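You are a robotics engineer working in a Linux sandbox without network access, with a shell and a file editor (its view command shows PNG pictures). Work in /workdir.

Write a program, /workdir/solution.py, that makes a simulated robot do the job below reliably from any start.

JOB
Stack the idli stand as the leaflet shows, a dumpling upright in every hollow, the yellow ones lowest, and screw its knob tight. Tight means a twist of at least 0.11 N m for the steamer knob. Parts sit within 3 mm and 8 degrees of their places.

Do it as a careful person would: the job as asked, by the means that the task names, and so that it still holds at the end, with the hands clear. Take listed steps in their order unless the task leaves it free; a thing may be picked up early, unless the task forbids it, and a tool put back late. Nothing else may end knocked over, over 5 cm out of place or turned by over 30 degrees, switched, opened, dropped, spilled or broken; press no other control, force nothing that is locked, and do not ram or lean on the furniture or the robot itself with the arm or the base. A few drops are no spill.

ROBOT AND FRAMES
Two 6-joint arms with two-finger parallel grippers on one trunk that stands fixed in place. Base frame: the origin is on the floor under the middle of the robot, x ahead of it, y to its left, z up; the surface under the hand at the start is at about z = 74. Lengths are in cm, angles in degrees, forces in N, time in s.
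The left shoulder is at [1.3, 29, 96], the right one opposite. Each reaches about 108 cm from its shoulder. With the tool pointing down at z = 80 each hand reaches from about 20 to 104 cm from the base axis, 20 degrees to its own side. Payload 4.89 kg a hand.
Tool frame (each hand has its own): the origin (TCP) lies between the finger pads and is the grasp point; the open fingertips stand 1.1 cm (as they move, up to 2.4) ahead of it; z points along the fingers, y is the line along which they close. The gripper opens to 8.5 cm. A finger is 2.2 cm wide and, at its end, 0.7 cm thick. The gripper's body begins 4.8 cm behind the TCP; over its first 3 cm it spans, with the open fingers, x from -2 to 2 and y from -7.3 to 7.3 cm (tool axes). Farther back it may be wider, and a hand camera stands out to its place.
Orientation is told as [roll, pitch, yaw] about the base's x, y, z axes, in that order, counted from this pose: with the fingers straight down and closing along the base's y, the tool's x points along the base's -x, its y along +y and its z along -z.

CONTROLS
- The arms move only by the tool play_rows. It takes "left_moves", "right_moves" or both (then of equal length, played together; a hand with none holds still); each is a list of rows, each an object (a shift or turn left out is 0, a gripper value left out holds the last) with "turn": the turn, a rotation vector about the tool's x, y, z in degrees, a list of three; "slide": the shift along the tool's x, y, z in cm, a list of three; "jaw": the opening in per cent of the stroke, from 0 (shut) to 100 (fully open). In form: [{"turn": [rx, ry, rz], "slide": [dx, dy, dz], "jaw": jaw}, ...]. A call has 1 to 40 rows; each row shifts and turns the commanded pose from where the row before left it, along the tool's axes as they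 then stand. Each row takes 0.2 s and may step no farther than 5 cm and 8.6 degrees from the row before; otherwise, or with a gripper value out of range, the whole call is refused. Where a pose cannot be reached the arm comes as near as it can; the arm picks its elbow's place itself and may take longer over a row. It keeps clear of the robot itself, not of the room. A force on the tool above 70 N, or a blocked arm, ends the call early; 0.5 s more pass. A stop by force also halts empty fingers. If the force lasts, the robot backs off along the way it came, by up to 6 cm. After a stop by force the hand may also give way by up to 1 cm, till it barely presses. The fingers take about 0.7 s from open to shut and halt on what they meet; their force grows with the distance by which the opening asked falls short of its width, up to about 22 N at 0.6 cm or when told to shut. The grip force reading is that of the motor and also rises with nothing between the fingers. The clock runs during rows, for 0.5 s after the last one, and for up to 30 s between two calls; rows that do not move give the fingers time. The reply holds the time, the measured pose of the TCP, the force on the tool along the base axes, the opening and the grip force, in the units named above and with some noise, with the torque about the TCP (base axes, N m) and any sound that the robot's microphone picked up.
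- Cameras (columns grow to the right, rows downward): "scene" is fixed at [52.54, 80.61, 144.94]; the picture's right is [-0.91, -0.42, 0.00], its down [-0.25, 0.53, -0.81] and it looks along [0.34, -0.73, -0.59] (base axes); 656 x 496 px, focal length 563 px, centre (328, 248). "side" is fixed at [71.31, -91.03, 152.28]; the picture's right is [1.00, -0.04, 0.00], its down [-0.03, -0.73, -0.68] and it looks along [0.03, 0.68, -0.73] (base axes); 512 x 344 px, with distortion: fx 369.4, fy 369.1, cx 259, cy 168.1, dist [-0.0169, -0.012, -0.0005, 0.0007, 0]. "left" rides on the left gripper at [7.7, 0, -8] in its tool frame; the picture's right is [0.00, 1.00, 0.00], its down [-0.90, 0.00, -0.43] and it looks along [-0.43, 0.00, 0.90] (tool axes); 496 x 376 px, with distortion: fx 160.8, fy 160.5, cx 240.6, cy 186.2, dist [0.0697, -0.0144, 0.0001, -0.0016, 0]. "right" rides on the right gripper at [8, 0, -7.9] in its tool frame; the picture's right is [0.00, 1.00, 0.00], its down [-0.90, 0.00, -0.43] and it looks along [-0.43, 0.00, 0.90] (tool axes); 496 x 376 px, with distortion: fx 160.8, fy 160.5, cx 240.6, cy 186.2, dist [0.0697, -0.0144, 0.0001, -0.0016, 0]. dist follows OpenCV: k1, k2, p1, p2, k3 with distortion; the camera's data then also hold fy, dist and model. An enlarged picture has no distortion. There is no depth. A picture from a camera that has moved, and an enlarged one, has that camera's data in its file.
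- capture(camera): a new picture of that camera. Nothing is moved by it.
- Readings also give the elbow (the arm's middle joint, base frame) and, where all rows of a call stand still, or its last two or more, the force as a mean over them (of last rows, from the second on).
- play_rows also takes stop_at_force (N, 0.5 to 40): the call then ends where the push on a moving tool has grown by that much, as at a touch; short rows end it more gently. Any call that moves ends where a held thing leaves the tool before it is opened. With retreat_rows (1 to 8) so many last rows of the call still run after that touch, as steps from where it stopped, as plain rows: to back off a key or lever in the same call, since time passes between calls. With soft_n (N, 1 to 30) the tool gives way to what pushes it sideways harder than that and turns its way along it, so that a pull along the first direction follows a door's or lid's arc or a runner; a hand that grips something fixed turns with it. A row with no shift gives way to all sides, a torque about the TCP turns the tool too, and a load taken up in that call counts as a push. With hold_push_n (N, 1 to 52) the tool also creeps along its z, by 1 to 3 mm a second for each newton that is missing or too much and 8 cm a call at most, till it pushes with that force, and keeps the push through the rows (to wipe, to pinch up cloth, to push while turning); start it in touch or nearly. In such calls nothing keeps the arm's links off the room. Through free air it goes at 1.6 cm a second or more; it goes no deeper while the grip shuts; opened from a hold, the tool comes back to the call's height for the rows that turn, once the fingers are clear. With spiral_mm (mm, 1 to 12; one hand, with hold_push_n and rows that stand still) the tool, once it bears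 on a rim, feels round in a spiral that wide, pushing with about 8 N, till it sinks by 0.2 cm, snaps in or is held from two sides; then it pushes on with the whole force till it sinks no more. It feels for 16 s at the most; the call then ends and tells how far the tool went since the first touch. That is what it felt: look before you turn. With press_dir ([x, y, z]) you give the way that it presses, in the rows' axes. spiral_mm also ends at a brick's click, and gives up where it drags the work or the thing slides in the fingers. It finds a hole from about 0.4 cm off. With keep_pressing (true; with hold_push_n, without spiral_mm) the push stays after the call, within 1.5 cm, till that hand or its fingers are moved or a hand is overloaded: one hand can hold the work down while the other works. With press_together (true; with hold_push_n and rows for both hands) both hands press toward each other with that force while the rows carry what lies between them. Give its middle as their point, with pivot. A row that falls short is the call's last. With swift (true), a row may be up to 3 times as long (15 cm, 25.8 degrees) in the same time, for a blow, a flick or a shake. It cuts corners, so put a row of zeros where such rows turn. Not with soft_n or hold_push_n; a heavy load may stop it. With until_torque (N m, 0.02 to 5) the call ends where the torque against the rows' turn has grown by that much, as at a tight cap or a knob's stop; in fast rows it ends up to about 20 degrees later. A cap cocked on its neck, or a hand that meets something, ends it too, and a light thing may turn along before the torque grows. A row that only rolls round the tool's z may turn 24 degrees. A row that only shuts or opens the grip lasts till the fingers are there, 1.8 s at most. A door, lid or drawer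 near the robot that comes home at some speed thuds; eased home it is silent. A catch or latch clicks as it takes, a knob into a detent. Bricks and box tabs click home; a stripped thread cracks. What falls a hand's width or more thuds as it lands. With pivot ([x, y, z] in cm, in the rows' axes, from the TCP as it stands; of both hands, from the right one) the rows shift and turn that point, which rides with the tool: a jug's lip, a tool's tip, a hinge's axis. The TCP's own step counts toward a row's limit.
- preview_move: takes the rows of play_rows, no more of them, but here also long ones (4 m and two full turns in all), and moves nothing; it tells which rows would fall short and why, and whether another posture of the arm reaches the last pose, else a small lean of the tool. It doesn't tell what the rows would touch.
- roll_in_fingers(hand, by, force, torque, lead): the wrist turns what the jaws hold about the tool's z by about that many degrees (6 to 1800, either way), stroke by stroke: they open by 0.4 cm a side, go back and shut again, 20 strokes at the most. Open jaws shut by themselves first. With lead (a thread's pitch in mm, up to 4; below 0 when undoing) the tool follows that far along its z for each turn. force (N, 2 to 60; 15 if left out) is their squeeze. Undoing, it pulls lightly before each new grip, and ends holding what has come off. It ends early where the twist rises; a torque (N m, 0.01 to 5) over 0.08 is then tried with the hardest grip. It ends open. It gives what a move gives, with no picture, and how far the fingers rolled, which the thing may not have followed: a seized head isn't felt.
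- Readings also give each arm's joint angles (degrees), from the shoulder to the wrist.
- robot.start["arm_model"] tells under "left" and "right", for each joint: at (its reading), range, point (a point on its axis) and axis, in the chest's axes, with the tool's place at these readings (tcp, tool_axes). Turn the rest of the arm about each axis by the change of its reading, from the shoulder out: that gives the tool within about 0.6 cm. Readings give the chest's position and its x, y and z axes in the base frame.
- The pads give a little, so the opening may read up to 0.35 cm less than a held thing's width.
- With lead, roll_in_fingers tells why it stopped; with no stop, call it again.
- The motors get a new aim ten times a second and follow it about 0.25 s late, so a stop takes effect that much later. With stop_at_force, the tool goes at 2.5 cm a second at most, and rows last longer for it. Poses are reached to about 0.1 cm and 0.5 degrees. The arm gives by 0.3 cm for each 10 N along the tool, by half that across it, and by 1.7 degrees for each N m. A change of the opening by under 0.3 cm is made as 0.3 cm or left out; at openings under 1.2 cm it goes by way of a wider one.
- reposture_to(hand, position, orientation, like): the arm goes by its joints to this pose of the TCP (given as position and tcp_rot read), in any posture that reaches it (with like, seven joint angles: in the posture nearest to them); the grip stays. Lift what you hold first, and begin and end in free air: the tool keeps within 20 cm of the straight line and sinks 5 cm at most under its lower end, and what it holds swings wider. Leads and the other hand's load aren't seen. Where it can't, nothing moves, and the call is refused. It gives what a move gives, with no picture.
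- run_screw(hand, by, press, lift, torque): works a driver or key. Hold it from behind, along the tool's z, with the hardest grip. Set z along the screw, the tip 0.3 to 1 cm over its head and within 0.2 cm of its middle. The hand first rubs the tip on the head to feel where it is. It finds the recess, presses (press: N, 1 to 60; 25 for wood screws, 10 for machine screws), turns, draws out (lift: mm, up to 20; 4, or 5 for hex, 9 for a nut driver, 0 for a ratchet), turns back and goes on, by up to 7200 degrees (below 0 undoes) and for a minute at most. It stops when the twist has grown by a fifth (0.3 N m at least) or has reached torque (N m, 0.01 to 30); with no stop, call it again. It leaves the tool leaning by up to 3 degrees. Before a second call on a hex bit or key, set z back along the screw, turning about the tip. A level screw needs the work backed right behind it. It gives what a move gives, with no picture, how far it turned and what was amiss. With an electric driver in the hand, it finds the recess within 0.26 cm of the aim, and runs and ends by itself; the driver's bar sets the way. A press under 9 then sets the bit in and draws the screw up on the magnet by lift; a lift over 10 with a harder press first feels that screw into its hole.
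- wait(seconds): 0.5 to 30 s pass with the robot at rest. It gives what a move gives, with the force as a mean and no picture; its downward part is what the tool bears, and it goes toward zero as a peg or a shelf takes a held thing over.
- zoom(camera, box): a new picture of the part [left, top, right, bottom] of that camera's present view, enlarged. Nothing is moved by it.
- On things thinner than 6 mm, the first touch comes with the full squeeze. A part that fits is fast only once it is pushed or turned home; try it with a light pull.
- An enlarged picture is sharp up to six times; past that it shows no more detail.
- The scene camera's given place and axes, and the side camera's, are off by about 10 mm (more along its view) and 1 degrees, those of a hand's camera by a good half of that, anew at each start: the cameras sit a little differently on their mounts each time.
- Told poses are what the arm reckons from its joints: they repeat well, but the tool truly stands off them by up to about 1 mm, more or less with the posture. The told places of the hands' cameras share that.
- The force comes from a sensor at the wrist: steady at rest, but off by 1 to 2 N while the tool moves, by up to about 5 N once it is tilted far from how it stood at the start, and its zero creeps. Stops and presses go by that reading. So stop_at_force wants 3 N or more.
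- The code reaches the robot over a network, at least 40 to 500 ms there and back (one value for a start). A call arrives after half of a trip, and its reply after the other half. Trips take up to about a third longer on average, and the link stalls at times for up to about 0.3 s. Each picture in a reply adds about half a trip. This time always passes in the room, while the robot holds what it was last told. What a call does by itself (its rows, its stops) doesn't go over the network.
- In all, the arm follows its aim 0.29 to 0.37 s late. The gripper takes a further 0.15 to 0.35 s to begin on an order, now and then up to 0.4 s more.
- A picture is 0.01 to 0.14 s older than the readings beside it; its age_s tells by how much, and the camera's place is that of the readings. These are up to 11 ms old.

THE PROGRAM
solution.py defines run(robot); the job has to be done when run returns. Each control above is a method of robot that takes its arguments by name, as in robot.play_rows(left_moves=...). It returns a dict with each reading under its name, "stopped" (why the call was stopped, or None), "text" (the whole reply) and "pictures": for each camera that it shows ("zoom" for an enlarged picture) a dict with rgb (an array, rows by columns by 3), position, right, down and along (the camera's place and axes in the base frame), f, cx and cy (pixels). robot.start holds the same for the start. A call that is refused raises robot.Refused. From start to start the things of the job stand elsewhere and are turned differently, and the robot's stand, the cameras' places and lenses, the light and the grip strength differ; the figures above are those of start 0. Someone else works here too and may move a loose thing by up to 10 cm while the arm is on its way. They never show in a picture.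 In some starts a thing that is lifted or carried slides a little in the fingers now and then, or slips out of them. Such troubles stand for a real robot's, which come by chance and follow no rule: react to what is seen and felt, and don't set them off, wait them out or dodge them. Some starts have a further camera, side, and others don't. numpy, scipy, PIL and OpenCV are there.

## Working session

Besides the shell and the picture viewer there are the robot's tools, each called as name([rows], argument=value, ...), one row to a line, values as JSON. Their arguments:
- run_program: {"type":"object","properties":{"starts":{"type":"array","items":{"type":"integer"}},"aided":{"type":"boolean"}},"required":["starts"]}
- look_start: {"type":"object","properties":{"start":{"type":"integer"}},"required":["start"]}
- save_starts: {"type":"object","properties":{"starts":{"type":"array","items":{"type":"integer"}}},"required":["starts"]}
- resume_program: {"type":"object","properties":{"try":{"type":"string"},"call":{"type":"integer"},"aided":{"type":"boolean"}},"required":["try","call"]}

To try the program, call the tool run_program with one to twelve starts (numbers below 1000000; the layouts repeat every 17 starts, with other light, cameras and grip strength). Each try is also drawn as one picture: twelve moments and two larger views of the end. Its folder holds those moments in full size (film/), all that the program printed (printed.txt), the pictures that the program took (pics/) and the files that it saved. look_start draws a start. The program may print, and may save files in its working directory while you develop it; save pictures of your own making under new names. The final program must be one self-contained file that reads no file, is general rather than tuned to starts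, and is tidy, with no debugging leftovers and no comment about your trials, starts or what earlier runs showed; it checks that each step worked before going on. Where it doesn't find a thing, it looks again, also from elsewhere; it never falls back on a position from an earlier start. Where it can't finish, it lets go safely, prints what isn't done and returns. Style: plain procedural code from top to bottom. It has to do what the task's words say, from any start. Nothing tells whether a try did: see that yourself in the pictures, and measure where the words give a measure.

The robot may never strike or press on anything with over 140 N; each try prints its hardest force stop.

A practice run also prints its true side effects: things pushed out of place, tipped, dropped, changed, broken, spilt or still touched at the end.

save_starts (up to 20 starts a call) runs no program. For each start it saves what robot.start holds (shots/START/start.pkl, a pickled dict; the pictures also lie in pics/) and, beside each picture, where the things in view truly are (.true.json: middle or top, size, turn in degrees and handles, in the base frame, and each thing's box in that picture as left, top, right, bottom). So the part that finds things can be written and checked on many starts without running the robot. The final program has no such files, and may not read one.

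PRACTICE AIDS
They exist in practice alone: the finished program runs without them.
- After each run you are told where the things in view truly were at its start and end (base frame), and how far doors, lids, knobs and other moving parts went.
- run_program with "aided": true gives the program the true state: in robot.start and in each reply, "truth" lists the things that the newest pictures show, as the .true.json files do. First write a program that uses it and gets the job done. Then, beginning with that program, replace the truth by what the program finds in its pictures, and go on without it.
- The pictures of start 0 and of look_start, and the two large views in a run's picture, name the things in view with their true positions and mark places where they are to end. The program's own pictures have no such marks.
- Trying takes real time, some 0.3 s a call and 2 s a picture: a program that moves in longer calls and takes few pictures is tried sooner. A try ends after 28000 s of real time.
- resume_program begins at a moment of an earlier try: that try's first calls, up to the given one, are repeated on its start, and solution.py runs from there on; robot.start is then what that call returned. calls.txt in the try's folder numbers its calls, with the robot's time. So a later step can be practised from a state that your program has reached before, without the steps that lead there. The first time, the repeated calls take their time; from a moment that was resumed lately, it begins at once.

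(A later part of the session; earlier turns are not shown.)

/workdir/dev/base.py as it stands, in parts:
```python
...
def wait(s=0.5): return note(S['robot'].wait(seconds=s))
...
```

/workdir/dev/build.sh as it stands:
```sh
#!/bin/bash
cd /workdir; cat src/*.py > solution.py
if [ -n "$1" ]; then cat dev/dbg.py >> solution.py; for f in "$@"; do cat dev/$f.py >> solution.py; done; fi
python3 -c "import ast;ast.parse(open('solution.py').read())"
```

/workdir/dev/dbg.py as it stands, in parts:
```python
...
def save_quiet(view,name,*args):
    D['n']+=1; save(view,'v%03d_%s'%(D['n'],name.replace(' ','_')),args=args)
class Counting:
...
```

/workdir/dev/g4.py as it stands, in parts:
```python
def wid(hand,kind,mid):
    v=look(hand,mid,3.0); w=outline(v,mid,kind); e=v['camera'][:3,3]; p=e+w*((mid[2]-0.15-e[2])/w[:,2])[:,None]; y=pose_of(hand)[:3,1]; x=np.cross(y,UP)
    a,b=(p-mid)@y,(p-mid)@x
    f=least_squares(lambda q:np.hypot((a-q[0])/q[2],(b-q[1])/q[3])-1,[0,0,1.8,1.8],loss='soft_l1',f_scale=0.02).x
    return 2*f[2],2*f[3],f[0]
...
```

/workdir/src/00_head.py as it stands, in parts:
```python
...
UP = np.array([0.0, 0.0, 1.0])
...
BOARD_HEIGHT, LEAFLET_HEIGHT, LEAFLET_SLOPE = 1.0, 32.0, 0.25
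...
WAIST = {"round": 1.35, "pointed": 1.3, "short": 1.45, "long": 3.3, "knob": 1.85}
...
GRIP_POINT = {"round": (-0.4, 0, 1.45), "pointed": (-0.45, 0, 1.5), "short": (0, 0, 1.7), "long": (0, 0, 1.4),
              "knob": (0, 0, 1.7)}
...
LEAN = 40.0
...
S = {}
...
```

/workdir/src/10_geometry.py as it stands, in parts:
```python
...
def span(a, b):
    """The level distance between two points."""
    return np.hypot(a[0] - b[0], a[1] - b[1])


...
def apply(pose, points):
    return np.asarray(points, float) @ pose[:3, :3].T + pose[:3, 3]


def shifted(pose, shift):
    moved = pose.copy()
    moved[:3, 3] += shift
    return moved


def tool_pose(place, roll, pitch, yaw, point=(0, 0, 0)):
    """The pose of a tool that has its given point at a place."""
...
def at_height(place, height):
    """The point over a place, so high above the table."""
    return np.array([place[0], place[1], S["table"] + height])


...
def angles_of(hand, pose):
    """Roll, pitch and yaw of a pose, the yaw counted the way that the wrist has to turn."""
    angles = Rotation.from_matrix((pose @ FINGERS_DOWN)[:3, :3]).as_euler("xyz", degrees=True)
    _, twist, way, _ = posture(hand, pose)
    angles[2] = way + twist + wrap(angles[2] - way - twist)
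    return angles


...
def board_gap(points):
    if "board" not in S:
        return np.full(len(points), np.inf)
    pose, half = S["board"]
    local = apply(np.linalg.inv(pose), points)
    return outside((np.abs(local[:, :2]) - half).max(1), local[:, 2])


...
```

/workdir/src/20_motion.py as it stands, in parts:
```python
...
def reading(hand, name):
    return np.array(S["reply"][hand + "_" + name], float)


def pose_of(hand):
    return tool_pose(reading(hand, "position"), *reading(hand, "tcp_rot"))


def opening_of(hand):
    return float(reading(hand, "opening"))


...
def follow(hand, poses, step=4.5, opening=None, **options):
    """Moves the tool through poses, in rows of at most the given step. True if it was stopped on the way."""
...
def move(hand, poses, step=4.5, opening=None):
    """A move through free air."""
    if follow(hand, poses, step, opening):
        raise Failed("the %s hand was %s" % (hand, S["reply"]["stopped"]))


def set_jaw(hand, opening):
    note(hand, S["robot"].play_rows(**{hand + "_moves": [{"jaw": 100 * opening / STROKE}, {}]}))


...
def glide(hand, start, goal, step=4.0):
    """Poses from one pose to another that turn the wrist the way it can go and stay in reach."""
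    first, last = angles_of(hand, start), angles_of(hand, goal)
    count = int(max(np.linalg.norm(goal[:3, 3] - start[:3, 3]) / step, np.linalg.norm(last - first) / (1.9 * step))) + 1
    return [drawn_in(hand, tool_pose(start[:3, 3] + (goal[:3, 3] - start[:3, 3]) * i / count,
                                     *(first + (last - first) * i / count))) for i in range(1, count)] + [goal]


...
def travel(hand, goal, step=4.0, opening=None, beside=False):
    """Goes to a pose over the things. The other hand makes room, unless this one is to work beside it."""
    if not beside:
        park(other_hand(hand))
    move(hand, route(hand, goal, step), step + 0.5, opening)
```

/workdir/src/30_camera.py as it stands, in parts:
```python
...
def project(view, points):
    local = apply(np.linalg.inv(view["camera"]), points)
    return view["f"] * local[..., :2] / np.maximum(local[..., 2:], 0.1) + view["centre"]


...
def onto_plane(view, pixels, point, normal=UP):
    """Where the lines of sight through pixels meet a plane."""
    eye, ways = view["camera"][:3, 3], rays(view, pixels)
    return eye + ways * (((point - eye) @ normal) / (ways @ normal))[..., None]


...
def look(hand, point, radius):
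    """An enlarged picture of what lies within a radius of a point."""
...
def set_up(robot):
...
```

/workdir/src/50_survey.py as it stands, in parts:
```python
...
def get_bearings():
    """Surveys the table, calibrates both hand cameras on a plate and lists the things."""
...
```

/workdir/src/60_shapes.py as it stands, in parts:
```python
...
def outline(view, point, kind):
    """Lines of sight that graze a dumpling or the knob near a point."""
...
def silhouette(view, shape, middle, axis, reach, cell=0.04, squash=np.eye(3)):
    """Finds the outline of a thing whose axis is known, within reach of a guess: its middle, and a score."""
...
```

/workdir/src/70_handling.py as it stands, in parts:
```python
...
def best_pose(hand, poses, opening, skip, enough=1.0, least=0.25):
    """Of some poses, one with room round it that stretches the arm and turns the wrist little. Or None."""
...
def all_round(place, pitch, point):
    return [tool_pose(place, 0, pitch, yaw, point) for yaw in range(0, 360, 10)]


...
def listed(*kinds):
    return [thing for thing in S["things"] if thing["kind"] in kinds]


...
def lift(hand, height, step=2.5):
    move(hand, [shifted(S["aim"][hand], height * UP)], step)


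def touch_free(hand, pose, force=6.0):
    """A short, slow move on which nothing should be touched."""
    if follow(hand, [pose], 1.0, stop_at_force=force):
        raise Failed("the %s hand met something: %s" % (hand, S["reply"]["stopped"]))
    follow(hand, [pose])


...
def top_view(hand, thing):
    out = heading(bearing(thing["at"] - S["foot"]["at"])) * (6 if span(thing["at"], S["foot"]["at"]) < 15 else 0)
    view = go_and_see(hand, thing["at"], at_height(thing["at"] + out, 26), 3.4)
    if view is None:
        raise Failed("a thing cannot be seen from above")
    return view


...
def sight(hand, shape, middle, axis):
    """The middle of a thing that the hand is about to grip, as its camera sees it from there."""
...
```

```bash
cd /workdir; cat runs/027_start34/g.txt; echo; cat runs/027_start17/g.txt
```

```text
pointed w 3.40 3.42 c -0.04| [3.41] 3.48/0.7 3.48/0.0L 3.48/0.1 3.40/0.1 d0.05
round w 3.64 3.66 c -0.01| [3.51] 3.52/0.8 3.52/0.6 3.52/0.2 3.55/0.5 d-0.00 [3.47] 3.48/1.0 3.48/0.4 3.48/0.5 3.52/0.4 d0.00 [3.43] 3.44/0.6 3.48/0.6 3.48/0.6 3.31/0.7 d0.00 [3.39] 3.44/1.0 3.52/2.4 3.48/0.3 3.40/0.4 d0.09
pointed w 3.41 3.42 c 0.01| [3.41] 3.40/0.2L 3.44/0.2 3.48/0.6 3.48/0.7 d0.07
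round w 3.64 3.66 c -0.04| [3.51] 3.55/0.1 3.55/0.1 3.55/0.1 3.55/0.0 d-0.00 [3.47] 3.48/0.5 3.48/0.7 3.48/0.3 3.52/0.9 d-0.00 [3.43] 3.44/0.5 3.44/0.0 3.44/0.1 3.48/0.4 d-0.00 [3.39] 3.40/0.3 3.40/0.1 3.44/0.4 3.44/0.1L d0.07
pointed w 3.40 3.43 c -0.04| [3.41] 3.31/0.8 3.40/0.9 3.44/1.1 3.44/0.4 d-0.01 [3.37] 3.40/0.6 3.40/0.9 3.31/1.2 2.95/14.4 d0.16
pointed w 3.41 3.42 c 0.00| [3.41] 3.31/2.2 3.40/0.0L 3.44/0.4 3.44/0.0 d0.10
pointed w 3.40 3.43 c -0.02| [3.41] 3.44/0.1L 3.44/0.7 3.48/0.4 3.48/0.4 d0.06
pointed w 3.40 3.43 c -0.02| [3.41] 3.29/1.2 3.44/0.1L 3.31/2.5 3.40/0.8 d0.02 [3.37] 3.40/0.6L 3.40/0.0L 3.40/0.4 3.44/0.7 d0.10
round w 3.63 3.67 c -0.02| [3.51] 3.55/0.5 3.55/0.0 3.55/0.8 3.55/0.1 d-0.01 [3.47] 3.48/0.5 3.52/0.2 3.52/0.0 3.52/0.6 d-0.00 [3.43] 3.44/0.7 3.48/0.7 3.48/0.0 3.31/1.6 d0.01 [3.39] 3.40/0.7 3.44/0.6 3.31/2.6 3.40/0.8 d0.02 [3.35] 3.29/1.9 3.40/1.4 3.31/0.0L 3.36/0.3 d0.15

pointed w 3.41 3.42 c 0.03| [3.41] 3.48/1.0 3.48/0.2L 3.43/1.1 3.48/1.0 d-0.00 [3.37] 3.40/1.3 3.43/1.1 3.40/1.4 3.43/0.9 d-0.01 [3.33] 3.40/1.2 3.40/0.7 3.40/0.6 3.43/1.2 d-0.00 [3.29] 3.40/1.4 3.35/1.6 3.40/1.2 3.40/1.8 d-0.01 [3.25] 3.35/0.9 3.35/2.1 3.35/2.2 3.32/1.6 d-0.01 [3.21] 3.32/1.8 3.27/1.5 3.32/1.6 3.27/1.5 d-0.01
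round w 3.63 3.66 c 0.04| [3.51] 3.56/0.3 3.56/0.7 3.56/0.4 3.56/0.1 d-0.01 [3.47] 3.51/0.2 3.51/0.7 3.51/0.5 3.56/0.1 d-0.01 [3.43] 3.48/0.3 3.48/0.0L 3.43/0.3 3.48/0.9 d0.00 [3.39] 3.43/0.5 3.43/0.5 3.48/0.0L 3.43/1.1 d0.00 [3.35] 3.32/1.4 3.08/11.2 3.40/0.9 3.43/1.3 d-0.00 [3.31] 3.40/1.1 3.35/1.1 3.40/1.5 3.35/1.6 d-0.00
pointed w 3.41 3.42 c 0.01| [3.41] 3.48/0.4 3.48/0.5L 2.97/0.1 3.43/1.1 d0.01 [3.37] 3.43/0.8L 3.40/0.8 3.43/0.6 3.43/0.1L d0.01 [3.33] 3.40/0.7 3.40/0.8 3.40/1.2 3.40/0.5 d-0.00 [3.29] 3.40/1.4 3.40/1.4 3.35/1.4 3.40/1.4 d-0.01 [3.25] 3.32/1.7 3.35/0.9 3.32/1.4 3.40/1.5 d0.01 [3.21] 3.27/1.9 3.27/1.9 4.21/0.1 3.32/1.0 d0.06
round w 3.64 3.67 c 0.01| [3.51] 3.51/0.0 3.56/0.2 3.56/0.3 3.56/0.7 d-0.00 [3.47] 3.48/0.6 3.48/0.4 3.51/0.0 3.51/0.3 d-0.00 [3.43] 3.43/0.3 3.48/1.1 3.48/0.3 3.51/0.6 d0.00 [3.39] 3.43/0.4 3.40/0.6 3.43/1.1 3.43/0.1L d-0.00 [3.35] 3.40/0.0 3.35/0.3 3.40/0.2 4.24/0.0 d-0.01 [3.31] 3.35/0.9 3.40/0.6 3.35/0.9 4.32/0.0L d-0.00
pointed w 3.39 3.42 c 0.00| [3.41] 3.48/0.3 3.48/0.8L 4.29/0.7 3.43/0.2L d0.02 [3.37] 3.40/0.6 3.43/0.8 3.83/1.7L 3.40/0.9L d0.04 [3.33] 3.92/1.4L 3.35/1.1 3.40/0.7 4.29/0.1 d0.05
pointed w 3.40 3.42 c -0.02| [3.41] 3.48/0.4 3.43/0.1L 4.35/0.1 3.48/0.3 d0.02 [3.37] 3.40/1.1 3.43/0.3 3.43/0.5L 3.48/0.0L d0.01 [3.33] 3.40/1.1 3.40/0.3 3.40/1.2L 3.48/1.5 d0.03 [3.29] 3.40/0.8 3.35/1.3 3.35/0.9 3.32/1.9 d0.02 [3.25] 3.32/1.4 3.35/1.2 3.32/1.2 3.35/0.3 d0.02 [3.21] 3.32/1.0 3.27/1.9 3.32/1.7 3.32/1.3 d0.04
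pointed w 3.40 3.42 c -0.00| [3.41] 3.43/0.7 3.48/0.6 3.16/12.5 3.48/0.0L d0.00 [3.37] 3.43/0.4 3.40/0.9 3.43/0.8 3.40/0.8 d0.01 [3.33] 3.40/0.9 3.35/0.0 3.43/1.4 3.40/1.4 d0.00 [3.29] 3.35/1.4 3.40/1.1 3.35/1.4 3.40/0.9 d0.00 [3.25] 3.35/0.3 3.32/1.1 3.35/0.9 3.32/2.0 d0.00 [3.21] 3.32/2.5 3.32/2.1 3.32/1.3 3.27/1.3 d0.01
pointed w 3.40 3.42 c -0.01| [3.41] 3.48/0.7 3.43/0.4L 3.48/0.6 3.48/0.8L d0.00 [3.37] 3.43/0.4 3.32/0.1 3.40/0.4 3.05/10.4 d-0.00 [3.33] 3.40/1.6 3.43/0.8 3.40/1.4 3.48/13.8 d-0.00 [3.29] 3.51/4.0L 3.35/1.4 3.51/2.8L 3.40/1.2 d-0.00 [3.25] 3.35/0.8 3.35/1.2 3.35/1.7 3.40/1.2 d0.01 [3.21] 3.27/1.9 3.27/1.9 3.32/1.6 3.32/1.8 d-0.00
round w 3.63 3.66 c 0.03| [3.51] 3.56/0.8 3.56/0.7 3.56/0.2 3.56/0.0 d0.01 [3.47] 3.48/0.4 3.51/0.3 3.51/0.1 3.56/0.6 d0.01 [3.43] 3.48/0.7 3.48/0.3 3.48/0.1L 3.43/1.0 d-0.01 [3.39] 3.43/0.0L 3.43/0.7 3.43/1.0 3.48/0.0 d-0.00 [3.35] 3.40/6.4 3.40/0.9 4.29/0.1 3.40/1.0 d0.02 [3.31] 3.35/0.9 3.40/0.6 3.35/0.8 3.40/0.8 d0.01
```

```bash
cd /workdir; awk '{printf "%s%s", ($4=="zoom"?"Z":"."), ($4=="zoom"?$1" ":"")}' runs/027_start17/calls.txt | fold -w 200 | head -12; ls runs/027_start17 | grep sight; cat runs/027_start17/log.txt | grep sight
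```

```text
..Z3 .Z5 .Z7 .Z9 ..Z12 .Z14 .Z16 .Z18 .Z20 .Z22 .Z24 .Z26 .Z28 .Z30 .Z32 .Z34 ..Z37 .Z39 .Z41 .Z43 .Z45 .Z47 ..Z50 .Z52 ..Z55 .........Z65 .........Z75 .........Z85 .........Z95 .........Z105 ........
.Z115 ..Z118 .Z120 ..Z123 .........Z133 .........Z143 .........Z153 .........Z163 .........Z173 .........Z183 ..Z186 .Z188 ..Z191 .........Z201 .........Z211 .........Z221 .........Z231 .........Z241 
.........Z251 ..Z254 .Z256 ..Z259 .........Z269 .........Z279 .........Z289 .........Z299 .........Z309 .........Z319 ..Z322 .Z324 ..Z327 .........Z337 .........Z347 .........Z357 ..Z360 .Z362 ..Z365 
.........Z375 .........Z385 .........Z395 .........Z405 .........Z415 .........Z425 ..Z428 .Z430 ..Z433 .........Z443 .........Z453 .........Z463 .........Z473 .........Z483 .........Z493 ..Z496 .Z498
 .Z500 ..Z503 .........Z513 .........Z523 .........Z533 .........Z543 .........Z553 .........Z563 ..Z566 .Z568 .Z570 ..Z573 .........Z583 .........Z593 .........Z603 .........Z613 .........Z623 ......
...Z633 ..Z636 v001_sight.pkl
v003_sight.pkl
v006_sight.pkl
v010_sight.pkl
v013_sight.pkl
v019_sight.pkl
v024_sight.pkl
v026_sight.pkl
v031_sight.pkl
1 c52 t104 sight pointed [0.04 0.06 0.  ] 0.78
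3 c120 t208 sight round [0.06 0.02 0.  ] 0.95
6 c188 t308 sight pointed [0.04 0.04 0.  ] 0.77
10 c256 t415 sight round [0.03 0.   0.  ] 0.94
13 c324 t522 sight pointed [0.01 0.   0.  ] 0.76
19 c362 t583 sight pointed [0.07 0.02 0.  ] 0.68
24 c430 t687 sight pointed [0.04 0.03 0.  ] 0.75
26 c500 t794 sight pointed [0.05 0.01 0.  ] 0.79
31 c570 t905 sight round [0.02 0.02 0.  ] 0.95
```

```bash
cd /workdir; awk 'NR>=328&&NR<=357{printf "%.1f ",$2-p}{p=$2}' runs/027_start17/calls.txt; cat > dev/g5.py <<'E'
def run(robot):
    def go(rows):
        r=robot.play_rows(right_moves=rows); return r
    def sh(r,t0): return '%.2f/%.1f%s(%.1f)'%(r['right_opening'],r['right_grasp_force'],'L' if r['stopped'] else '',r['time_s']-t0)
    J=lambda o:100*o/8.5
    shown=0
    for mode in 'ABAB':
        out=''
        for k in range(9):
            t=go([{'jaw':J(3.72)},{}])['time_s']
            if mode=='A': r=go([{'jaw':J(3.39)},{}])
            else: r=go([{'jaw':J(3.39),'slide':[0.03,0,0]},{'slide':[-0.03,0,0]},{},{}])
            w=robot.wait(seconds=1.0)
            out+=' '+sh(r,t)+'>'+sh(w,t)[:-5]
            if abs(r['right_opening']-3.42)>0.25 and shown<1: shown+=1; print(r['text'][:420])
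        print(mode,out)
E
dev/build.sh g5
```

```text
1.8 1.2 1.9 1.9 1.9 1.9 1.9 2.1 1.6 0.2 1.8 1.9 1.3 1.2 2.0 2.1 1.2 2.2 1.8 0.2 1.8 1.9 1.9 1.9 1.9 1.3 1.2 2.0 1.9 0.1 
```

resume_program(try="027_start17", call=327)

```text
start 17: the program ran to its end; ended at 711 s after 108 calls; force stops 0; side effects: steam dumpling12 is still touched; picture: runs/028_start17/film.png
truly, at the start (base frame, cm): steamer foot middle [86.6, -7.2, 81.9], turned 18.0 degrees; short spacer middle [70.5, -18.5, 75.0], turned -94.0 degrees; steamer plate middle [72.0, 12.0, 75.2], turned -90.0 degrees; round dumpling middle [98.2, -28.6, 75.5], turned 39.0 degrees; round dumpling middle [72.6, -57.6, 75.5], turned 130.0 degrees; round dumpling middle [81.9, -19.3, 75.5], turned 109.0 degrees; round dumpling middle [65.6, -43.8, 76.5], turned -2.0 degrees; long spacer middle [68.5, -12.4, 76.2], turned -59.0 degrees; steamer plate middle [83.3, 35.9, 75.2], turned -42.0 degrees; pointed dumpling middle [63.9, -57.3, 75.8], turned -39.0 degrees; pointed dumpling middle [74.4, -10.6, 75.8], turned 70.0 degrees; pointed dumpling middle [89.9, -43.9, 75.8], turned 61.0 degrees; pointed dumpling middle [96.1, -21.8, 75.8], turned -81.0 degrees; long spacer middle [74.6, -5.1, 76.2], turned -52.0 degrees; steamer plate middle [92.0, 19.0, 75.2], turned -50.0 degrees; pointed dumpling middle [100.6, -35.7, 75.8], turned 7.0 degrees
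truly, at the end (base frame, cm): steamer foot middle [86.6, -7.2, 81.9], turned 18.0 degrees; short spacer middle [70.5, -18.5, 75.0], turned -94.0 degrees; steamer plate middle [72.0, 12.0, 75.2], turned -90.0 degrees; round dumpling middle [98.2, -28.6, 75.5], turned 39.0 degrees; round dumpling middle [72.7, -57.6, 75.5], turned 130.0 degrees; round dumpling middle [81.9, -19.3, 75.5], turned 109.0 degrees; round dumpling middle [65.6, -43.6, 76.5], turned -3.0 degrees; long spacer middle [68.5, -12.4, 76.2], turned -59.0 degrees; steamer plate middle [83.3, 35.9, 75.2], turned -42.0 degrees; pointed dumpling middle [64.0, -56.8, 75.8], turned -39.0 degrees; pointed dumpling middle [74.4, -10.6, 75.8], turned 70.0 degrees; pointed dumpling middle [90.0, -43.5, 75.8], turned 61.0 degrees; pointed dumpling middle [96.1, -21.8, 75.8], turned -81.0 degrees; long spacer middle [74.6, -5.1, 76.2], turned -52.0 degrees; steamer plate middle [92.0, 19.0, 75.2], turned -50.0 degrees; pointed dumpling middle [100.6, -35.7, 75.8], turned 7.0 degrees
time_s: 549.1
left_position: [47.98, 53.98, 101.94]
left_tcp_rot: [0.0, -0.1, -120.1]
left_force: [0.5, 0.8, -0.3]
left_mean force: [0.57, 0.81, -0.29]
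left_torque: [-0.1, 0.05, 0.0]
left_opening: 8.53
left_grasp_force: 0.0
left_joint angles: [-33.9, -7.8, 0.0, 115.5, 107.7, 89.9, -154.0]
left_elbow: [1.59, 38.21, 138.11]
right_position: [89.49, -44.57, 76.7]
right_tcp_rot: [0.7, 40.0, -119.3]
right_force: [0.7, 1.0,
A  3.24/14.1(1.2)>3.40/0.2 3.43/0.4(1.2)>3.43/0.5 3.43/0.9L(2.4)>3.43/0.2 3.43/0.3(1.2)>3.43/0.5 3.08/11.3(1.2)>3.40/0.7 3.43/0.4(1.9)>3.43/0.5 3.35/0.1(2.1)>2.89/7.2 3.40/0.6(2.0)>3.40/0.5 3.43/0.4(1.9)>3.43/0.2
B  3.48/1.8L(1.8)>3.40/0.2 3.43/0.3(1.7)>3.43/0.2 3.43/0.4(1.6)>3.43/0.4 3.40/0.7L(2.0)>3.40/0.8 3.43/0.3(1.6)>3.43/0.6 3.43/0.6(1.7)>3.43/0.3 3.40/0.3L(1.8)>3.40/0.2 3.43/0.6(1.6)>3.43/0.6 4.35/1.4L(1.9)>3.43/0.1
A  3.51/0.0L(2.2)>3.43/0.8 3.40/0.2L(1.8)>3.43/0.7 3.43/0.3(1.9)>3.43/0.9 3.43/0.1L(2.1)>3.48/0.0 3.40/1.0(1.9)>3.40/0.3 3.43/0.6(1.3)>3.43/0.3 3.43/0.9(1.3)>3.43/0.7 3.40/0.6L(1.9)>3.40/0.1 3.43/0.6(1.9)>3.43/0.9
B  3.43/0.5(1.6)>3.43/0.2 3.40/0.0L(1.9)>3.40/0.4 3.43/0.8(1.7)>3.43/0.5 4.40/0.0L(1.8)>3.40/0.7 3.43/0.5(1.6)>3.43/0.2 3.43/0.0L(2.3)>3.43/0.6 4.40/0.0L(1.9)>3.43/0.2 3.40/0.1L(1.9)>3.43/0.5 3.89/1.8L(1.9)>3.40/0.4
```

```bash
cd /workdir; cat > dev/g6.py <<'E'
def rd(hand): return '%.2f/%.1f%s'%(opening_of(hand),reading(hand,'grasp_force'),'L' if S['reply']['stopped'] else '')
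def run(robot):
    set_up(Counting(robot)); get_bearings(); log=open('g.txt','w')
    for thing in sorted(listed('round','pointed'),key=lambda t:t['at'][1])[:9]:
        kind=thing['kind']; hand='right'
        try:
            v=top_view(hand,thing); bases=[BOARD_HEIGHT if board_gap(thing['at'][None]*[1,1,0]+[0,0,S['table']+0.9])[0]<0 else 0]
            mid=at_height(thing['at'],bases[0]+WAIST[kind]); mid,sc=silhouette(v,kind,onto_plane(v,project(v,thing['at']),mid),UP,1.0); mid=onto_plane(v,project(v,mid),at_height(mid,bases[0]+WAIST[kind]))
            pose=best_pose(hand,all_round(mid,LEAN,GRIP_POINT[kind]),6.0,thing)
            if pose is None or sc<0.6: continue
            travel(hand,shifted(pose,3.5*UP),opening=6.0); seen=sight(hand,kind,mid,UP); pose=shifted(pose,seen-mid); touch_free(hand,pose)
        except Failed as e: print(e); continue
        w0=wid(hand,kind,seen); out='%s w %.2f|'%(kind,w0[0])
        for o in {'round':(3.56,3.53,3.53,3.50,3.50,-3.42,-3.36),'pointed':(3.53,3.50,3.50,3.47,3.47,-3.36,-3.28)}[kind]:
            out+=' [%.2f] '%o
            if o>0:
                set_jaw(hand,o+0.33); set_jaw(hand,o); out+=rd(hand)
            else:
                set_jaw(hand,3.9); move(hand,[shifted(pose,1.5*UP)],1.0); set_jaw(hand,-o); out+=rd(hand)+'>'
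                f0=reading(hand,'force'); st=follow(hand,[pose],0.12,stop_at_force=4.0); out+=rd(hand)+' fz%.1f dz%.2f'%((reading(hand,'force')-f0)[2],pose_of(hand)[2,3]-pose[2,3])
            up=shifted(pose,1.2*UP); st=follow(hand,[up]+[shifted(up,d) for d in ([0,0,1],[1,1,0],[-1,-1,1],[1,-1,0],[-1,1,1],[0,0,0])*2],2.3); out+=' '+rd(hand)
            m=apply(pose_of(hand),GRIP_POINT[kind]); w=wid(hand,kind,m); out+=' H' if w[1]>w0[1]*0.95 else ' --'
            follow(hand,[shifted(pose,0.05*UP)],0.5); set_jaw(hand,5.6); w=wid(hand,kind,seen); out+=' d%.2f;'%(w0[0]-w[0])
            if w0[0]-w[0]>0.05: break
        log.write(out+'\n'); log.flush(); lift(hand,6)
E
sed -i '/^def run/,$d' dev/g4.py; dev/build.sh g4 g6
```

```text
(no output)
```

run_program(starts=[34,17])

```text
start 34: the program ran to its end; ended at 879 s after 538 calls; force stops 0; side effects: none; picture: runs/029_start34/film.png
truly, at the start (base frame, cm): steamer foot middle [86.6, -7.2, 81.9], turned 18.0 degrees; short spacer middle [70.5, -18.5, 75.0], turned -94.0 degrees; steamer plate middle [72.0, 12.0, 75.2], turned -90.0 degrees; round dumpling middle [98.2, -28.6, 75.5], turned 39.0 degrees; round dumpling middle [72.6, -57.6, 75.5], turned 130.0 degrees; round dumpling middle [81.9, -19.3, 75.5], turned 109.0 degrees; round dumpling middle [65.6, -43.8, 76.5], turned -2.0 degrees; long spacer middle [68.5, -12.4, 76.2], turned -59.0 degrees; steamer plate middle [83.3, 35.9, 75.2], turned -42.0 degrees; pointed dumpling middle [63.9, -57.3, 75.8], turned -39.0 degrees; pointed dumpling middle [74.4, -10.6, 75.8], turned 70.0 degrees; pointed dumpling middle [89.9, -43.9, 75.8], turned 61.0 degrees; pointed dumpling middle [96.1, -21.8, 75.8], turned -81.0 degrees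; long spacer middle [74.6, -5.1, 76.2], turned -52.0 degrees; steamer plate middle [92.0, 19.0, 75.2], turned -50.0 degrees; pointed dumpling middle [100.6, -35.7, 75.8], turned 7.0 degrees
truly, at the end (base frame, cm): steamer foot middle [86.6, -7.2, 81.9], turned 18.0 degrees; short spacer middle [70.5, -18.5, 75.0], turned -94.0 degrees; steamer plate middle [72.0, 12.0, 75.2], turned -90.0 degrees; round dumpling middle [98.2, -28.6, 75.5], turned 39.0 degrees; round dumpling middle [72.8, -56.3, 75.5], turned 101.0 degrees; round dumpling middle [81.9, -19.3, 75.5], turned 109.0 degrees; round dumpling middle [66.5, -42.2, 76.5], turned -17.0 degrees; long spacer middle [68.5, -12.4, 76.2], turned -59.0 degrees; steamer plate middle [83.3, 35.9, 75.2], turned -42.0 degrees; pointed dumpling middle [64.5, -55.2, 75.8], turned -40.0 degrees; pointed dumpling middle [74.4, -10.6, 75.8], turned 70.0 degrees; pointed dumpling middle [89.7, -44.8, 75.8], turned 92.0 degrees; pointed dumpling middle [96.1, -21.8, 75.8], turned -81.0 degrees; long spacer middle [74.6, -5.1, 76.2], turned -52.0 degrees; steamer plate middle [92.0, 19.0, 75.2], turned -50.0 degrees; pointed dumpling middle [102.1, -34.7, 75.8], turned 2.0 degrees

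start 17: the program ran to its end; ended at 913 s after 538 calls; force stops 0; side effects: none; picture: runs/029_start17/film.png
truly, at the start (base frame, cm): steamer foot middle [86.6, -7.2, 81.9], turned 18.0 degrees; short spacer middle [70.5, -18.5, 75.0], turned -94.0 degrees; steamer plate middle [72.0, 12.0, 75.2], turned -90.0 degrees; round dumpling middle [98.2, -28.6, 75.5], turned 39.0 degrees; round dumpling middle [72.6, -57.6, 75.5], turned 130.0 degrees; round dumpling middle [81.9, -19.3, 75.5], turned 109.0 degrees; round dumpling middle [65.6, -43.8, 76.5], turned -2.0 degrees; long spacer middle [68.5, -12.4, 76.2], turned -59.0 degrees; steamer plate middle [83.3, 35.9, 75.2], turned -42.0 degrees; pointed dumpling middle [63.9, -57.3, 75.8], turned -39.0 degrees; pointed dumpling middle [74.4, -10.6, 75.8], turned 70.0 degrees; pointed dumpling middle [89.9, -43.9, 75.8], turned 61.0 degrees; pointed dumpling middle [96.1, -21.8, 75.8], turned -81.0 degrees; long spacer middle [74.6, -5.1, 76.2], turned -52.0 degrees; steamer plate middle [92.0, 19.0, 75.2], turned -50.0 degrees; pointed dumpling middle [100.6, -35.7, 75.8], turned 7.0 degrees
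truly, at the end (base frame, cm): steamer foot middle [86.6, -7.2, 81.9], turned 18.0 degrees; short spacer middle [70.5, -18.5, 75.0], turned -94.0 degrees; steamer plate middle [72.0, 12.0, 75.2], turned -90.0 degrees; round dumpling middle [98.2, -28.6, 75.5], turned 39.0 degrees; round dumpling middle [72.6, -57.2, 75.5], turned 71.0 degrees; round dumpling middle [81.9, -19.3, 75.5], turned 109.0 degrees; round dumpling middle [66.2, -42.1, 76.5], turned -7.0 degrees; long spacer middle [68.5, -12.4, 76.2], turned -59.0 degrees; steamer plate middle [83.3, 35.9, 75.2], turned -42.0 degrees; pointed dumpling middle [64.3, -55.4, 75.8], turned -40.0 degrees; pointed dumpling middle [74.4, -10.6, 75.8], turned 70.0 degrees; pointed dumpling middle [90.4, -42.4, 75.8], turned 54.0 degrees; pointed dumpling middle [96.1, -21.8, 75.8], turned -81.0 degrees; long spacer middle [74.6, -5.1, 76.2], turned -52.0 degrees; steamer plate middle [92.0, 19.0, 75.2], turned -50.0 degrees; pointed dumpling middle [101.7, -34.8, 75.8], turned -5.0 degrees
```

```bash
cd /workdir; cat runs/029_start34/g.txt; echo; cat runs/029_start17/g.txt
```

```text
pointed w 3.42| [3.53] 3.55/0.5 3.55/0.2 H d0.00; [3.50] 3.55/0.3 3.55/0.1 H d-0.00; [3.50] 3.55/0.6 3.55/0.1 H d0.00; [3.47] 3.48/0.2 3.48/0.5 H d-0.00; [3.47] 3.48/0.1 3.48/0.5 H d0.00; [-3.36] 3.40/0.1>3.40/0.7L fz-0.1 dz0.65 3.40/0.6 H d0.00; [-3.28] 3.31/0.0>3.36/1.8L fz0.1 dz1.16 3.36/0.5 -- d0.00;
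round w 3.65| [3.56] 3.60/0.0 3.60/0.1 -- d-0.00; [3.53] 3.52/0.5 3.52/0.4 H d0.00; [3.53] 3.52/0.2 3.52/0.5 H d0.00; [3.50] 3.55/0.4 3.55/0.2 H d0.01; [3.50] 3.55/0.1 3.55/0.1 H d0.00; [-3.42] 3.44/0.1>3.48/0.3L fz-0.5 dz0.66 3.48/0.6 H d0.01; [-3.36] 3.36/0.0>3.40/0.7L fz0.2 dz0.65 3.36/0.0 -- d0.00;
pointed w 3.41| [3.53] 3.55/0.1 3.55/0.3 H d0.01; [3.50] 3.55/0.2 3.55/0.1 -- d0.01; [3.50] 3.52/0.0 3.52/0.0 -- d0.02; [3.47] 3.44/0.1 3.44/0.0 -- d-0.19; [3.47] 3.44/0.1 3.44/0.1 H d-0.19; [-3.36] 3.36/0.1>3.36/0.1 fz0.2 dz0.00 3.36/0.0 H d-0.19; [-3.28] 3.24/0.1>3.24/0.0 fz0.7 dz-0.01 3.24/0.0 H d-0.19;
round w 3.66| [3.56] 3.55/0.8 3.55/0.4 H d0.01; [3.53] 3.55/0.5 3.55/0.1 H d0.01; [3.53] 3.55/0.6 3.55/0.1 H d0.01; [3.50] 3.48/0.3 3.48/0.3 H d0.00; [3.50] 3.52/0.1 3.52/0.4 H d0.01; [-3.42] 3.40/0.0>3.40/0.6L fz0.6 dz0.85 3.40/0.0 -- d0.00; [-3.36] 3.40/0.1>3.40/0.5 fz1.0 dz-0.01 3.40/0.0 H d0.06;
pointed w 3.41| [3.53] 3.52/0.3 3.52/0.0 H d-0.01; [3.50] 3.52/0.5 3.55/0.9 H d0.00; [3.50] 3.55/0.3 3.52/0.0 -- d-0.01; [3.47] 3.48/0.4 3.44/0.5 H d-0.00; [3.47] 3.48/0.5 3.48/0.1 H d-0.00; [-3.36] 3.36/0.0>3.40/0.5L fz0.0 dz0.57 3.36/0.0 -- d-0.00; [-3.28] 3.29/0.1>3.31/0.4L fz0.4 dz0.47 3.31/0.7 H d0.01;
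pointed w 3.42| [3.53] 3.55/0.3 3.55/0.7 H d0.00; [3.50] 3.55/0.3 3.55/0.3 H d-0.01; [3.50] 3.55/0.3 3.55/0.5 H d0.00; [3.47] 3.48/0.4 3.48/0.5 H d-0.01; [3.47] 3.48/0.4 3.48/0.7 H d-0.00; [-3.36] 3.40/0.1>3.40/0.7L fz0.7 dz0.81 3.40/0.8 H d0.00; [-3.28] 3.29/0.2>3.29/0.8L fz0.7 dz1.14 3.29/0.4 -- d0.01;
pointed w 3.41| [3.53] 3.52/0.1 3.52/0.4 H d-0.00; [3.50] 3.52/0.1 3.52/0.7 H d0.02; [3.50] 3.55/0.3 3.55/0.1 H d-0.01; [3.47] 3.48/0.9 3.48/0.6 H d-0.00; [3.47] 3.48/0.1 3.48/0.0 H d0.00; [-3.36] 3.36/0.2>3.40/0.6L fz-0.2 dz0.83 3.40/0.9 -- d-0.01; [-3.28] 3.29/0.0>3.31/0.0L fz0.1 dz1.13 3.29/0.0 H d-0.19;
pointed w 3.42| [3.53] 3.52/0.3 3.52/0.6 H d0.01; [3.50] 3.52/0.2 3.52/0.5 H d0.02; [3.50] 3.52/0.1 3.55/0.5 H d0.01; [3.47] 3.48/1.0 3.44/0.0 H d0.01; [3.47] 3.48/0.4 3.48/0.5 H d0.02; [-3.36] 3.36/0.1>3.40/1.0L fz0.8 dz1.11 3.40/0.5 -- d0.01; [-3.28] 3.29/0.1>3.31/0.5L fz-0.2 dz1.02 3.31/0.8 -- d0.01;

pointed w 3.42| [3.53] 3.56/0.5 3.56/0.3 H d0.01; [3.50] 3.56/0.0 3.56/0.1 H d-0.00; [3.50] 3.56/0.3 3.56/0.3 H d0.01; [3.47] 3.51/0.4 3.48/0.6 H d0.00; [3.47] 3.51/0.9 3.51/0.1 H d0.00; [-3.36] 3.40/0.0>3.35/5.2L fz0.8 dz0.82 3.40/0.8 -- d-0.00; [-3.28] 3.32/0.2>3.35/1.0L fz0.7 dz0.98 3.32/0.0 -- d0.00;
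round w 3.65| [3.56] 3.56/0.2 3.56/0.0 H d0.01; [3.53] 3.56/0.5 3.56/0.5 -- d0.01; [3.53] 3.56/0.1 3.56/0.0 -- d0.00; [3.50] 3.56/0.1 3.56/0.2 -- d0.02; [3.50] 3.51/0.3 3.51/0.1 H d0.00; [-3.42] 3.40/0.0>3.40/0.0L fz0.5 dz0.84 3.40/0.1 -- d0.00; [-3.36] 3.32/0.2>3.35/0.1L fz1.3 dz0.97 3.32/0.2 -- d0.00;
pointed w 3.41| [3.53] 3.51/0.3 3.51/0.3 H d-0.01; [3.50] 3.51/0.2 3.51/0.5 H d-0.00; [3.50] 3.56/0.0 3.51/0.0 -- d-0.01; [3.47] 3.43/0.5 3.43/0.1 -- d-0.01; [3.47] 3.43/0.0 3.43/0.1 H d0.00; [-3.36] 3.32/0.1>3.32/0.2 fz1.2 dz0.03 3.32/0.0 H d-0.19; [-3.28] 3.32/0.0>3.35/0.0 fz0.7 dz0.00 3.32/0.0 H d-0.19;
round w 3.65| [3.56] 3.56/0.1 3.56/0.2 H d0.00; [3.53] 3.56/0.6 3.56/0.1 H d0.00; [3.53] 3.59/0.3 3.59/0.3 H d-0.00; [3.50] 3.51/0.5 3.51/0.2 H d0.01; [3.50] 3.51/0.0 3.51/0.3 H d0.01; [-3.42] 3.40/0.0>3.43/0.1L fz1.0 dz0.93 3.40/0.0 -- d-0.02; [-3.36] 3.32/0.0>3.35/0.3 fz1.2 dz0.10 3.32/0.1 -- d0.05;
pointed w 3.40| [3.53] 3.56/0.3 3.56/0.3 H d0.00; [3.50] 3.56/0.0 3.51/0.0 -- d-0.01; [3.50] 3.56/0.0 3.56/0.1 -- d-0.01; [3.47] 3.43/0.5 3.43/0.1 -- d-0.01; [3.47] 3.43/0.0 3.43/0.0 -- d0.00; [-3.36] 3.35/0.1>3.35/0.2 fz0.9 dz-0.04 3.35/0.1 -- d0.00; [-3.28] 3.24/0.1>3.27/0.4 fz0.1 dz0.05 3.27/0.8 H d0.02;
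pointed w 3.41| [3.53] 3.51/0.4 3.51/0.4 H d-0.00; [3.50] 3.51/0.0 3.51/0.2 H d0.00; [3.50] 3.56/0.0 3.56/0.6 H d-0.01; [3.47] 3.48/0.9 3.48/0.3 H d0.01; [3.47] 3.51/0.3 3.48/0.3 H d-0.01; [-3.36] 3.40/0.0>3.43/0.4L fz0.4 dz0.70 3.32/0.1L -- d0.01; [-3.28] 3.27/0.0>3.32/0.8L fz-0.3 dz1.12 3.32/0.6 -- d0.02;
pointed w 3.39| [3.53] 3.56/0.3 3.56/0.7 H d0.02; [3.50] 3.56/0.4 3.56/0.1 H d-0.00; [3.50] 3.48/0.7 3.48/0.7 H d-0.00; [3.47] 3.51/0.3 3.51/0.3 H d-0.01; [3.47] 3.51/0.3 3.51/0.7 H d0.00; [-3.36] 3.32/0.1>3.40/1.4 fz1.0 dz-0.03 3.40/0.8 H d-0.02; [-3.28] 3.27/0.0>3.32/0.6L fz0.6 dz1.10 3.27/0.1 -- d-0.02;
pointed w 3.41| [3.53] 3.51/0.1 3.51/0.1 H d0.02; [3.50] 3.51/0.5 3.51/0.1 H d0.01; [3.50] 3.56/0.7 3.56/0.1 H d0.01; [3.47] 3.48/0.5 3.48/0.4 H d0.01; [3.47] 3.51/0.7 3.51/0.2 H d0.01; [-3.36] 3.40/0.1>3.43/0.7L fz0.9 dz0.74 3.43/0.7 H d-0.00; [-3.28] 3.27/0.1>3.32/0.7L fz0.0 dz0.94 3.32/0.1 -- d0.01;
```

```bash
cd /workdir; cat > dev/g7.py <<'E'
def rd(hand): return '%.2f/%.1f%s'%(opening_of(hand),reading(hand,'grasp_force'),'L' if S['reply']['stopped'] else '')
def inh(hand,kind,point):
    mid=apply(pose_of(hand),point); v=look(hand,mid,3.0); w=outline(v,mid,kind); e=v['camera'][:3,3]; p=e+w*((mid[2]-0.15-e[2])/w[:,2])[:,None]; y=pose_of(hand)[:3,1]; x=np.cross(y,UP)
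    a,b=(p-mid)@y,(p-mid)@x; save_quiet(v,'inh')
    f=least_squares(lambda q:np.hypot(a,b-q[0])-q[1],[0,1.8],loss='soft_l1',f_scale=0.02).x
    return np.array([f[0],(e[2]-mid[2])/f[1]])
def run(robot):
    set_up(Counting(robot)); get_bearings(); log=open('g.txt','w')
    for thing in sorted(listed('round','pointed'),key=lambda t:t['at'][1])[:9]:
        kind=thing['kind']; hand='right'
        try:
            v=top_view(hand,thing); bases=[BOARD_HEIGHT if board_gap(thing['at'][None]*[1,1,0]+[0,0,S['table']+0.9])[0]<0 else 0]
            mid=at_height(thing['at'],bases[0]+WAIST[kind]); mid,sc=silhouette(v,kind,onto_plane(v,project(v,thing['at']),mid),UP,1.0); mid=onto_plane(v,project(v,mid),at_height(mid,bases[0]+WAIST[kind]))
            pose=best_pose(hand,all_round(mid,LEAN,GRIP_POINT[kind]),6.0,thing)
            if pose is None or sc<0.6: continue
            travel(hand,shifted(pose,3.5*UP),opening=5.3); out=kind
            for o in {'round':(3.48,3.45,3.42),'pointed':(3.49,3.465,3.44)}[kind]:
                seen=sight(hand,kind,mid,UP); pose=shifted(pose,seen-mid); out+=' mv%.2f'%span(seen,mid); mid=seen; touch_free(hand,pose); point=apply(np.linalg.inv(pose_of(hand)),seen)*[1,0,1]
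                w0=wid(hand,kind,seen); set_jaw(hand,o+0.33); set_jaw(hand,o); out+=' [%.2f] '%o+rd(hand); a=inh(hand,kind,point); R={'round':1.82,'pointed':1.71}[kind]
                up=shifted(pose,7*UP); follow(hand,[shifted(pose,2.5*UP),up],1.5); b=inh(hand,kind,point)
                far=tool_pose(up[:3,3]+[-8,-12,2],0,40,angles_of(hand,up)[2]+(100 if angles_of(hand,up)[2]<0 else -100))
                st=follow(hand,glide(hand,up,far,2.0)+glide(hand,far,up,2.0),2.3); c=inh(hand,kind,point); out+=' '+rd(hand)+' x %.2f %.2f z %.2f %.2f'%(b[0]-a[0],c[0]-a[0],(b[1]-a[1])*R,(c[1]-a[1])*R)
                follow(hand,[shifted(pose,1*UP)],2); follow(hand,[shifted(pose,0.2*UP)],0.5); set_jaw(hand,5.3); w=wid(hand,kind,seen); out+=' d%.2f;'%(w0[0]-w[0]); lift(hand,3.3)
        except Exception as e: out+=' '+str(e)[:50]
        log.write(out+'\n'); log.flush(); lift(hand,6)
E
dev/build.sh g4 g7
```

```text
(no output)
```

run_program(starts=[34,17])

```text
start 34: the program ran to its end; ended at 750 s after 440 calls; force stops 0; side effects: none; picture: runs/030_start34/film.png
truly, at the start (base frame, cm): steamer foot middle [86.6, -7.2, 81.9], turned 18.0 degrees; short spacer middle [70.5, -18.5, 75.0], turned -94.0 degrees; steamer plate middle [72.0, 12.0, 75.2], turned -90.0 degrees; round dumpling middle [98.2, -28.6, 75.5], turned 39.0 degrees; round dumpling middle [72.6, -57.6, 75.5], turned 130.0 degrees; round dumpling middle [81.9, -19.3, 75.5], turned 109.0 degrees; round dumpling middle [65.6, -43.8, 76.5], turned -2.0 degrees; long spacer middle [68.5, -12.4, 76.2], turned -59.0 degrees; steamer plate middle [83.3, 35.9, 75.2], turned -42.0 degrees; pointed dumpling middle [63.9, -57.3, 75.8], turned -39.0 degrees; pointed dumpling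 middle [74.4, -10.6, 75.8], turned 70.0 degrees; pointed dumpling middle [89.9, -43.9, 75.8], turned 61.0 degrees; pointed dumpling middle [96.1, -21.8, 75.8], turned -81.0 degrees; long spacer middle [74.6, -5.1, 76.2], turned -52.0 degrees; steamer plate middle [92.0, 19.0, 75.2], turned -50.0 degrees; pointed dumpling middle [100.6, -35.7, 75.8], turned 7.0 degrees
truly, at the end (base frame, cm): steamer foot middle [86.6, -7.2, 81.9], turned 18.0 degrees; short spacer middle [70.5, -18.5, 75.0], turned -94.0 degrees; steamer plate middle [72.0, 12.0, 75.2], turned -90.0 degrees; round dumpling middle [98.2, -28.6, 75.5], turned 39.0 degrees; round dumpling middle [72.7, -57.7, 75.5], turned 131.0 degrees; round dumpling middle [81.9, -19.3, 75.5], turned 109.0 degrees; round dumpling middle [65.8, -43.9, 76.5], turned -3.0 degrees; long spacer middle [68.5, -12.4, 76.2], turned -59.0 degrees; steamer plate middle [83.3, 35.9, 75.2], turned -42.0 degrees; pointed dumpling middle [64.3, -57.3, 75.8], turned -37.0 degrees; pointed dumpling middle [74.4, -10.6, 75.8], turned 70.0 degrees; pointed dumpling middle [90.3, -43.9, 75.8], turned 61.0 degrees; pointed dumpling middle [96.1, -21.8, 75.8], turned -81.0 degrees; long spacer middle [74.6, -5.1, 76.2], turned -52.0 degrees; steamer plate middle [92.0, 19.0, 75.2], turned -50.0 degrees; pointed dumpling middle [101.0, -36.3, 75.8], turned 8.0 degrees

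start 17: the program ran to its end; ended at 870 s after 490 calls; force stops 0; side effects: none; picture: runs/030_start17/film.png
truly, at the start (base frame, cm): steamer foot middle [86.6, -7.2, 81.9], turned 18.0 degrees; short spacer middle [70.5, -18.5, 75.0], turned -94.0 degrees; steamer plate middle [72.0, 12.0, 75.2], turned -90.0 degrees; round dumpling middle [98.2, -28.6, 75.5], turned 39.0 degrees; round dumpling middle [72.6, -57.6, 75.5], turned 130.0 degrees; round dumpling middle [81.9, -19.3, 75.5], turned 109.0 degrees; round dumpling middle [65.6, -43.8, 76.5], turned -2.0 degrees; long spacer middle [68.5, -12.4, 76.2], turned -59.0 degrees; steamer plate middle [83.3, 35.9, 75.2], turned -42.0 degrees; pointed dumpling middle [63.9, -57.3, 75.8], turned -39.0 degrees; pointed dumpling middle [74.4, -10.6, 75.8], turned 70.0 degrees; pointed dumpling middle [89.9, -43.9, 75.8], turned 61.0 degrees; pointed dumpling middle [96.1, -21.8, 75.8], turned -81.0 degrees; long spacer middle [74.6, -5.1, 76.2], turned -52.0 degrees; steamer plate middle [92.0, 19.0, 75.2], turned -50.0 degrees; pointed dumpling middle [100.6, -35.7, 75.8], turned 7.0 degrees
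truly, at the end (base frame, cm): steamer foot middle [86.6, -7.2, 81.9], turned 18.0 degrees; short spacer middle [70.5, -18.5, 75.0], turned -94.0 degrees; steamer plate middle [72.0, 12.0, 75.2], turned -90.0 degrees; round dumpling middle [98.2, -28.6, 75.5], turned 39.0 degrees; round dumpling middle [72.5, -57.7, 75.5], turned 128.0 degrees; round dumpling middle [81.9, -19.3, 75.5], turned 109.0 degrees; round dumpling middle [65.4, -43.7, 76.5], turned -1.0 degrees; long spacer middle [68.5, -12.4, 76.2], turned -59.0 degrees; steamer plate middle [83.3, 35.9, 75.2], turned -42.0 degrees; pointed dumpling middle [63.8, -57.3, 75.8], turned -39.0 degrees; pointed dumpling middle [74.4, -10.6, 75.8], turned 70.0 degrees; pointed dumpling middle [89.9, -43.4, 75.8], turned 68.0 degrees; pointed dumpling middle [96.1, -21.8, 75.8], turned -81.0 degrees; long spacer middle [74.6, -5.1, 76.2], turned -52.0 degrees; steamer plate middle [92.0, 19.0, 75.2], turned -50.0 degrees; pointed dumpling middle [100.5, -35.8, 75.8], turned 7.0 degrees
```

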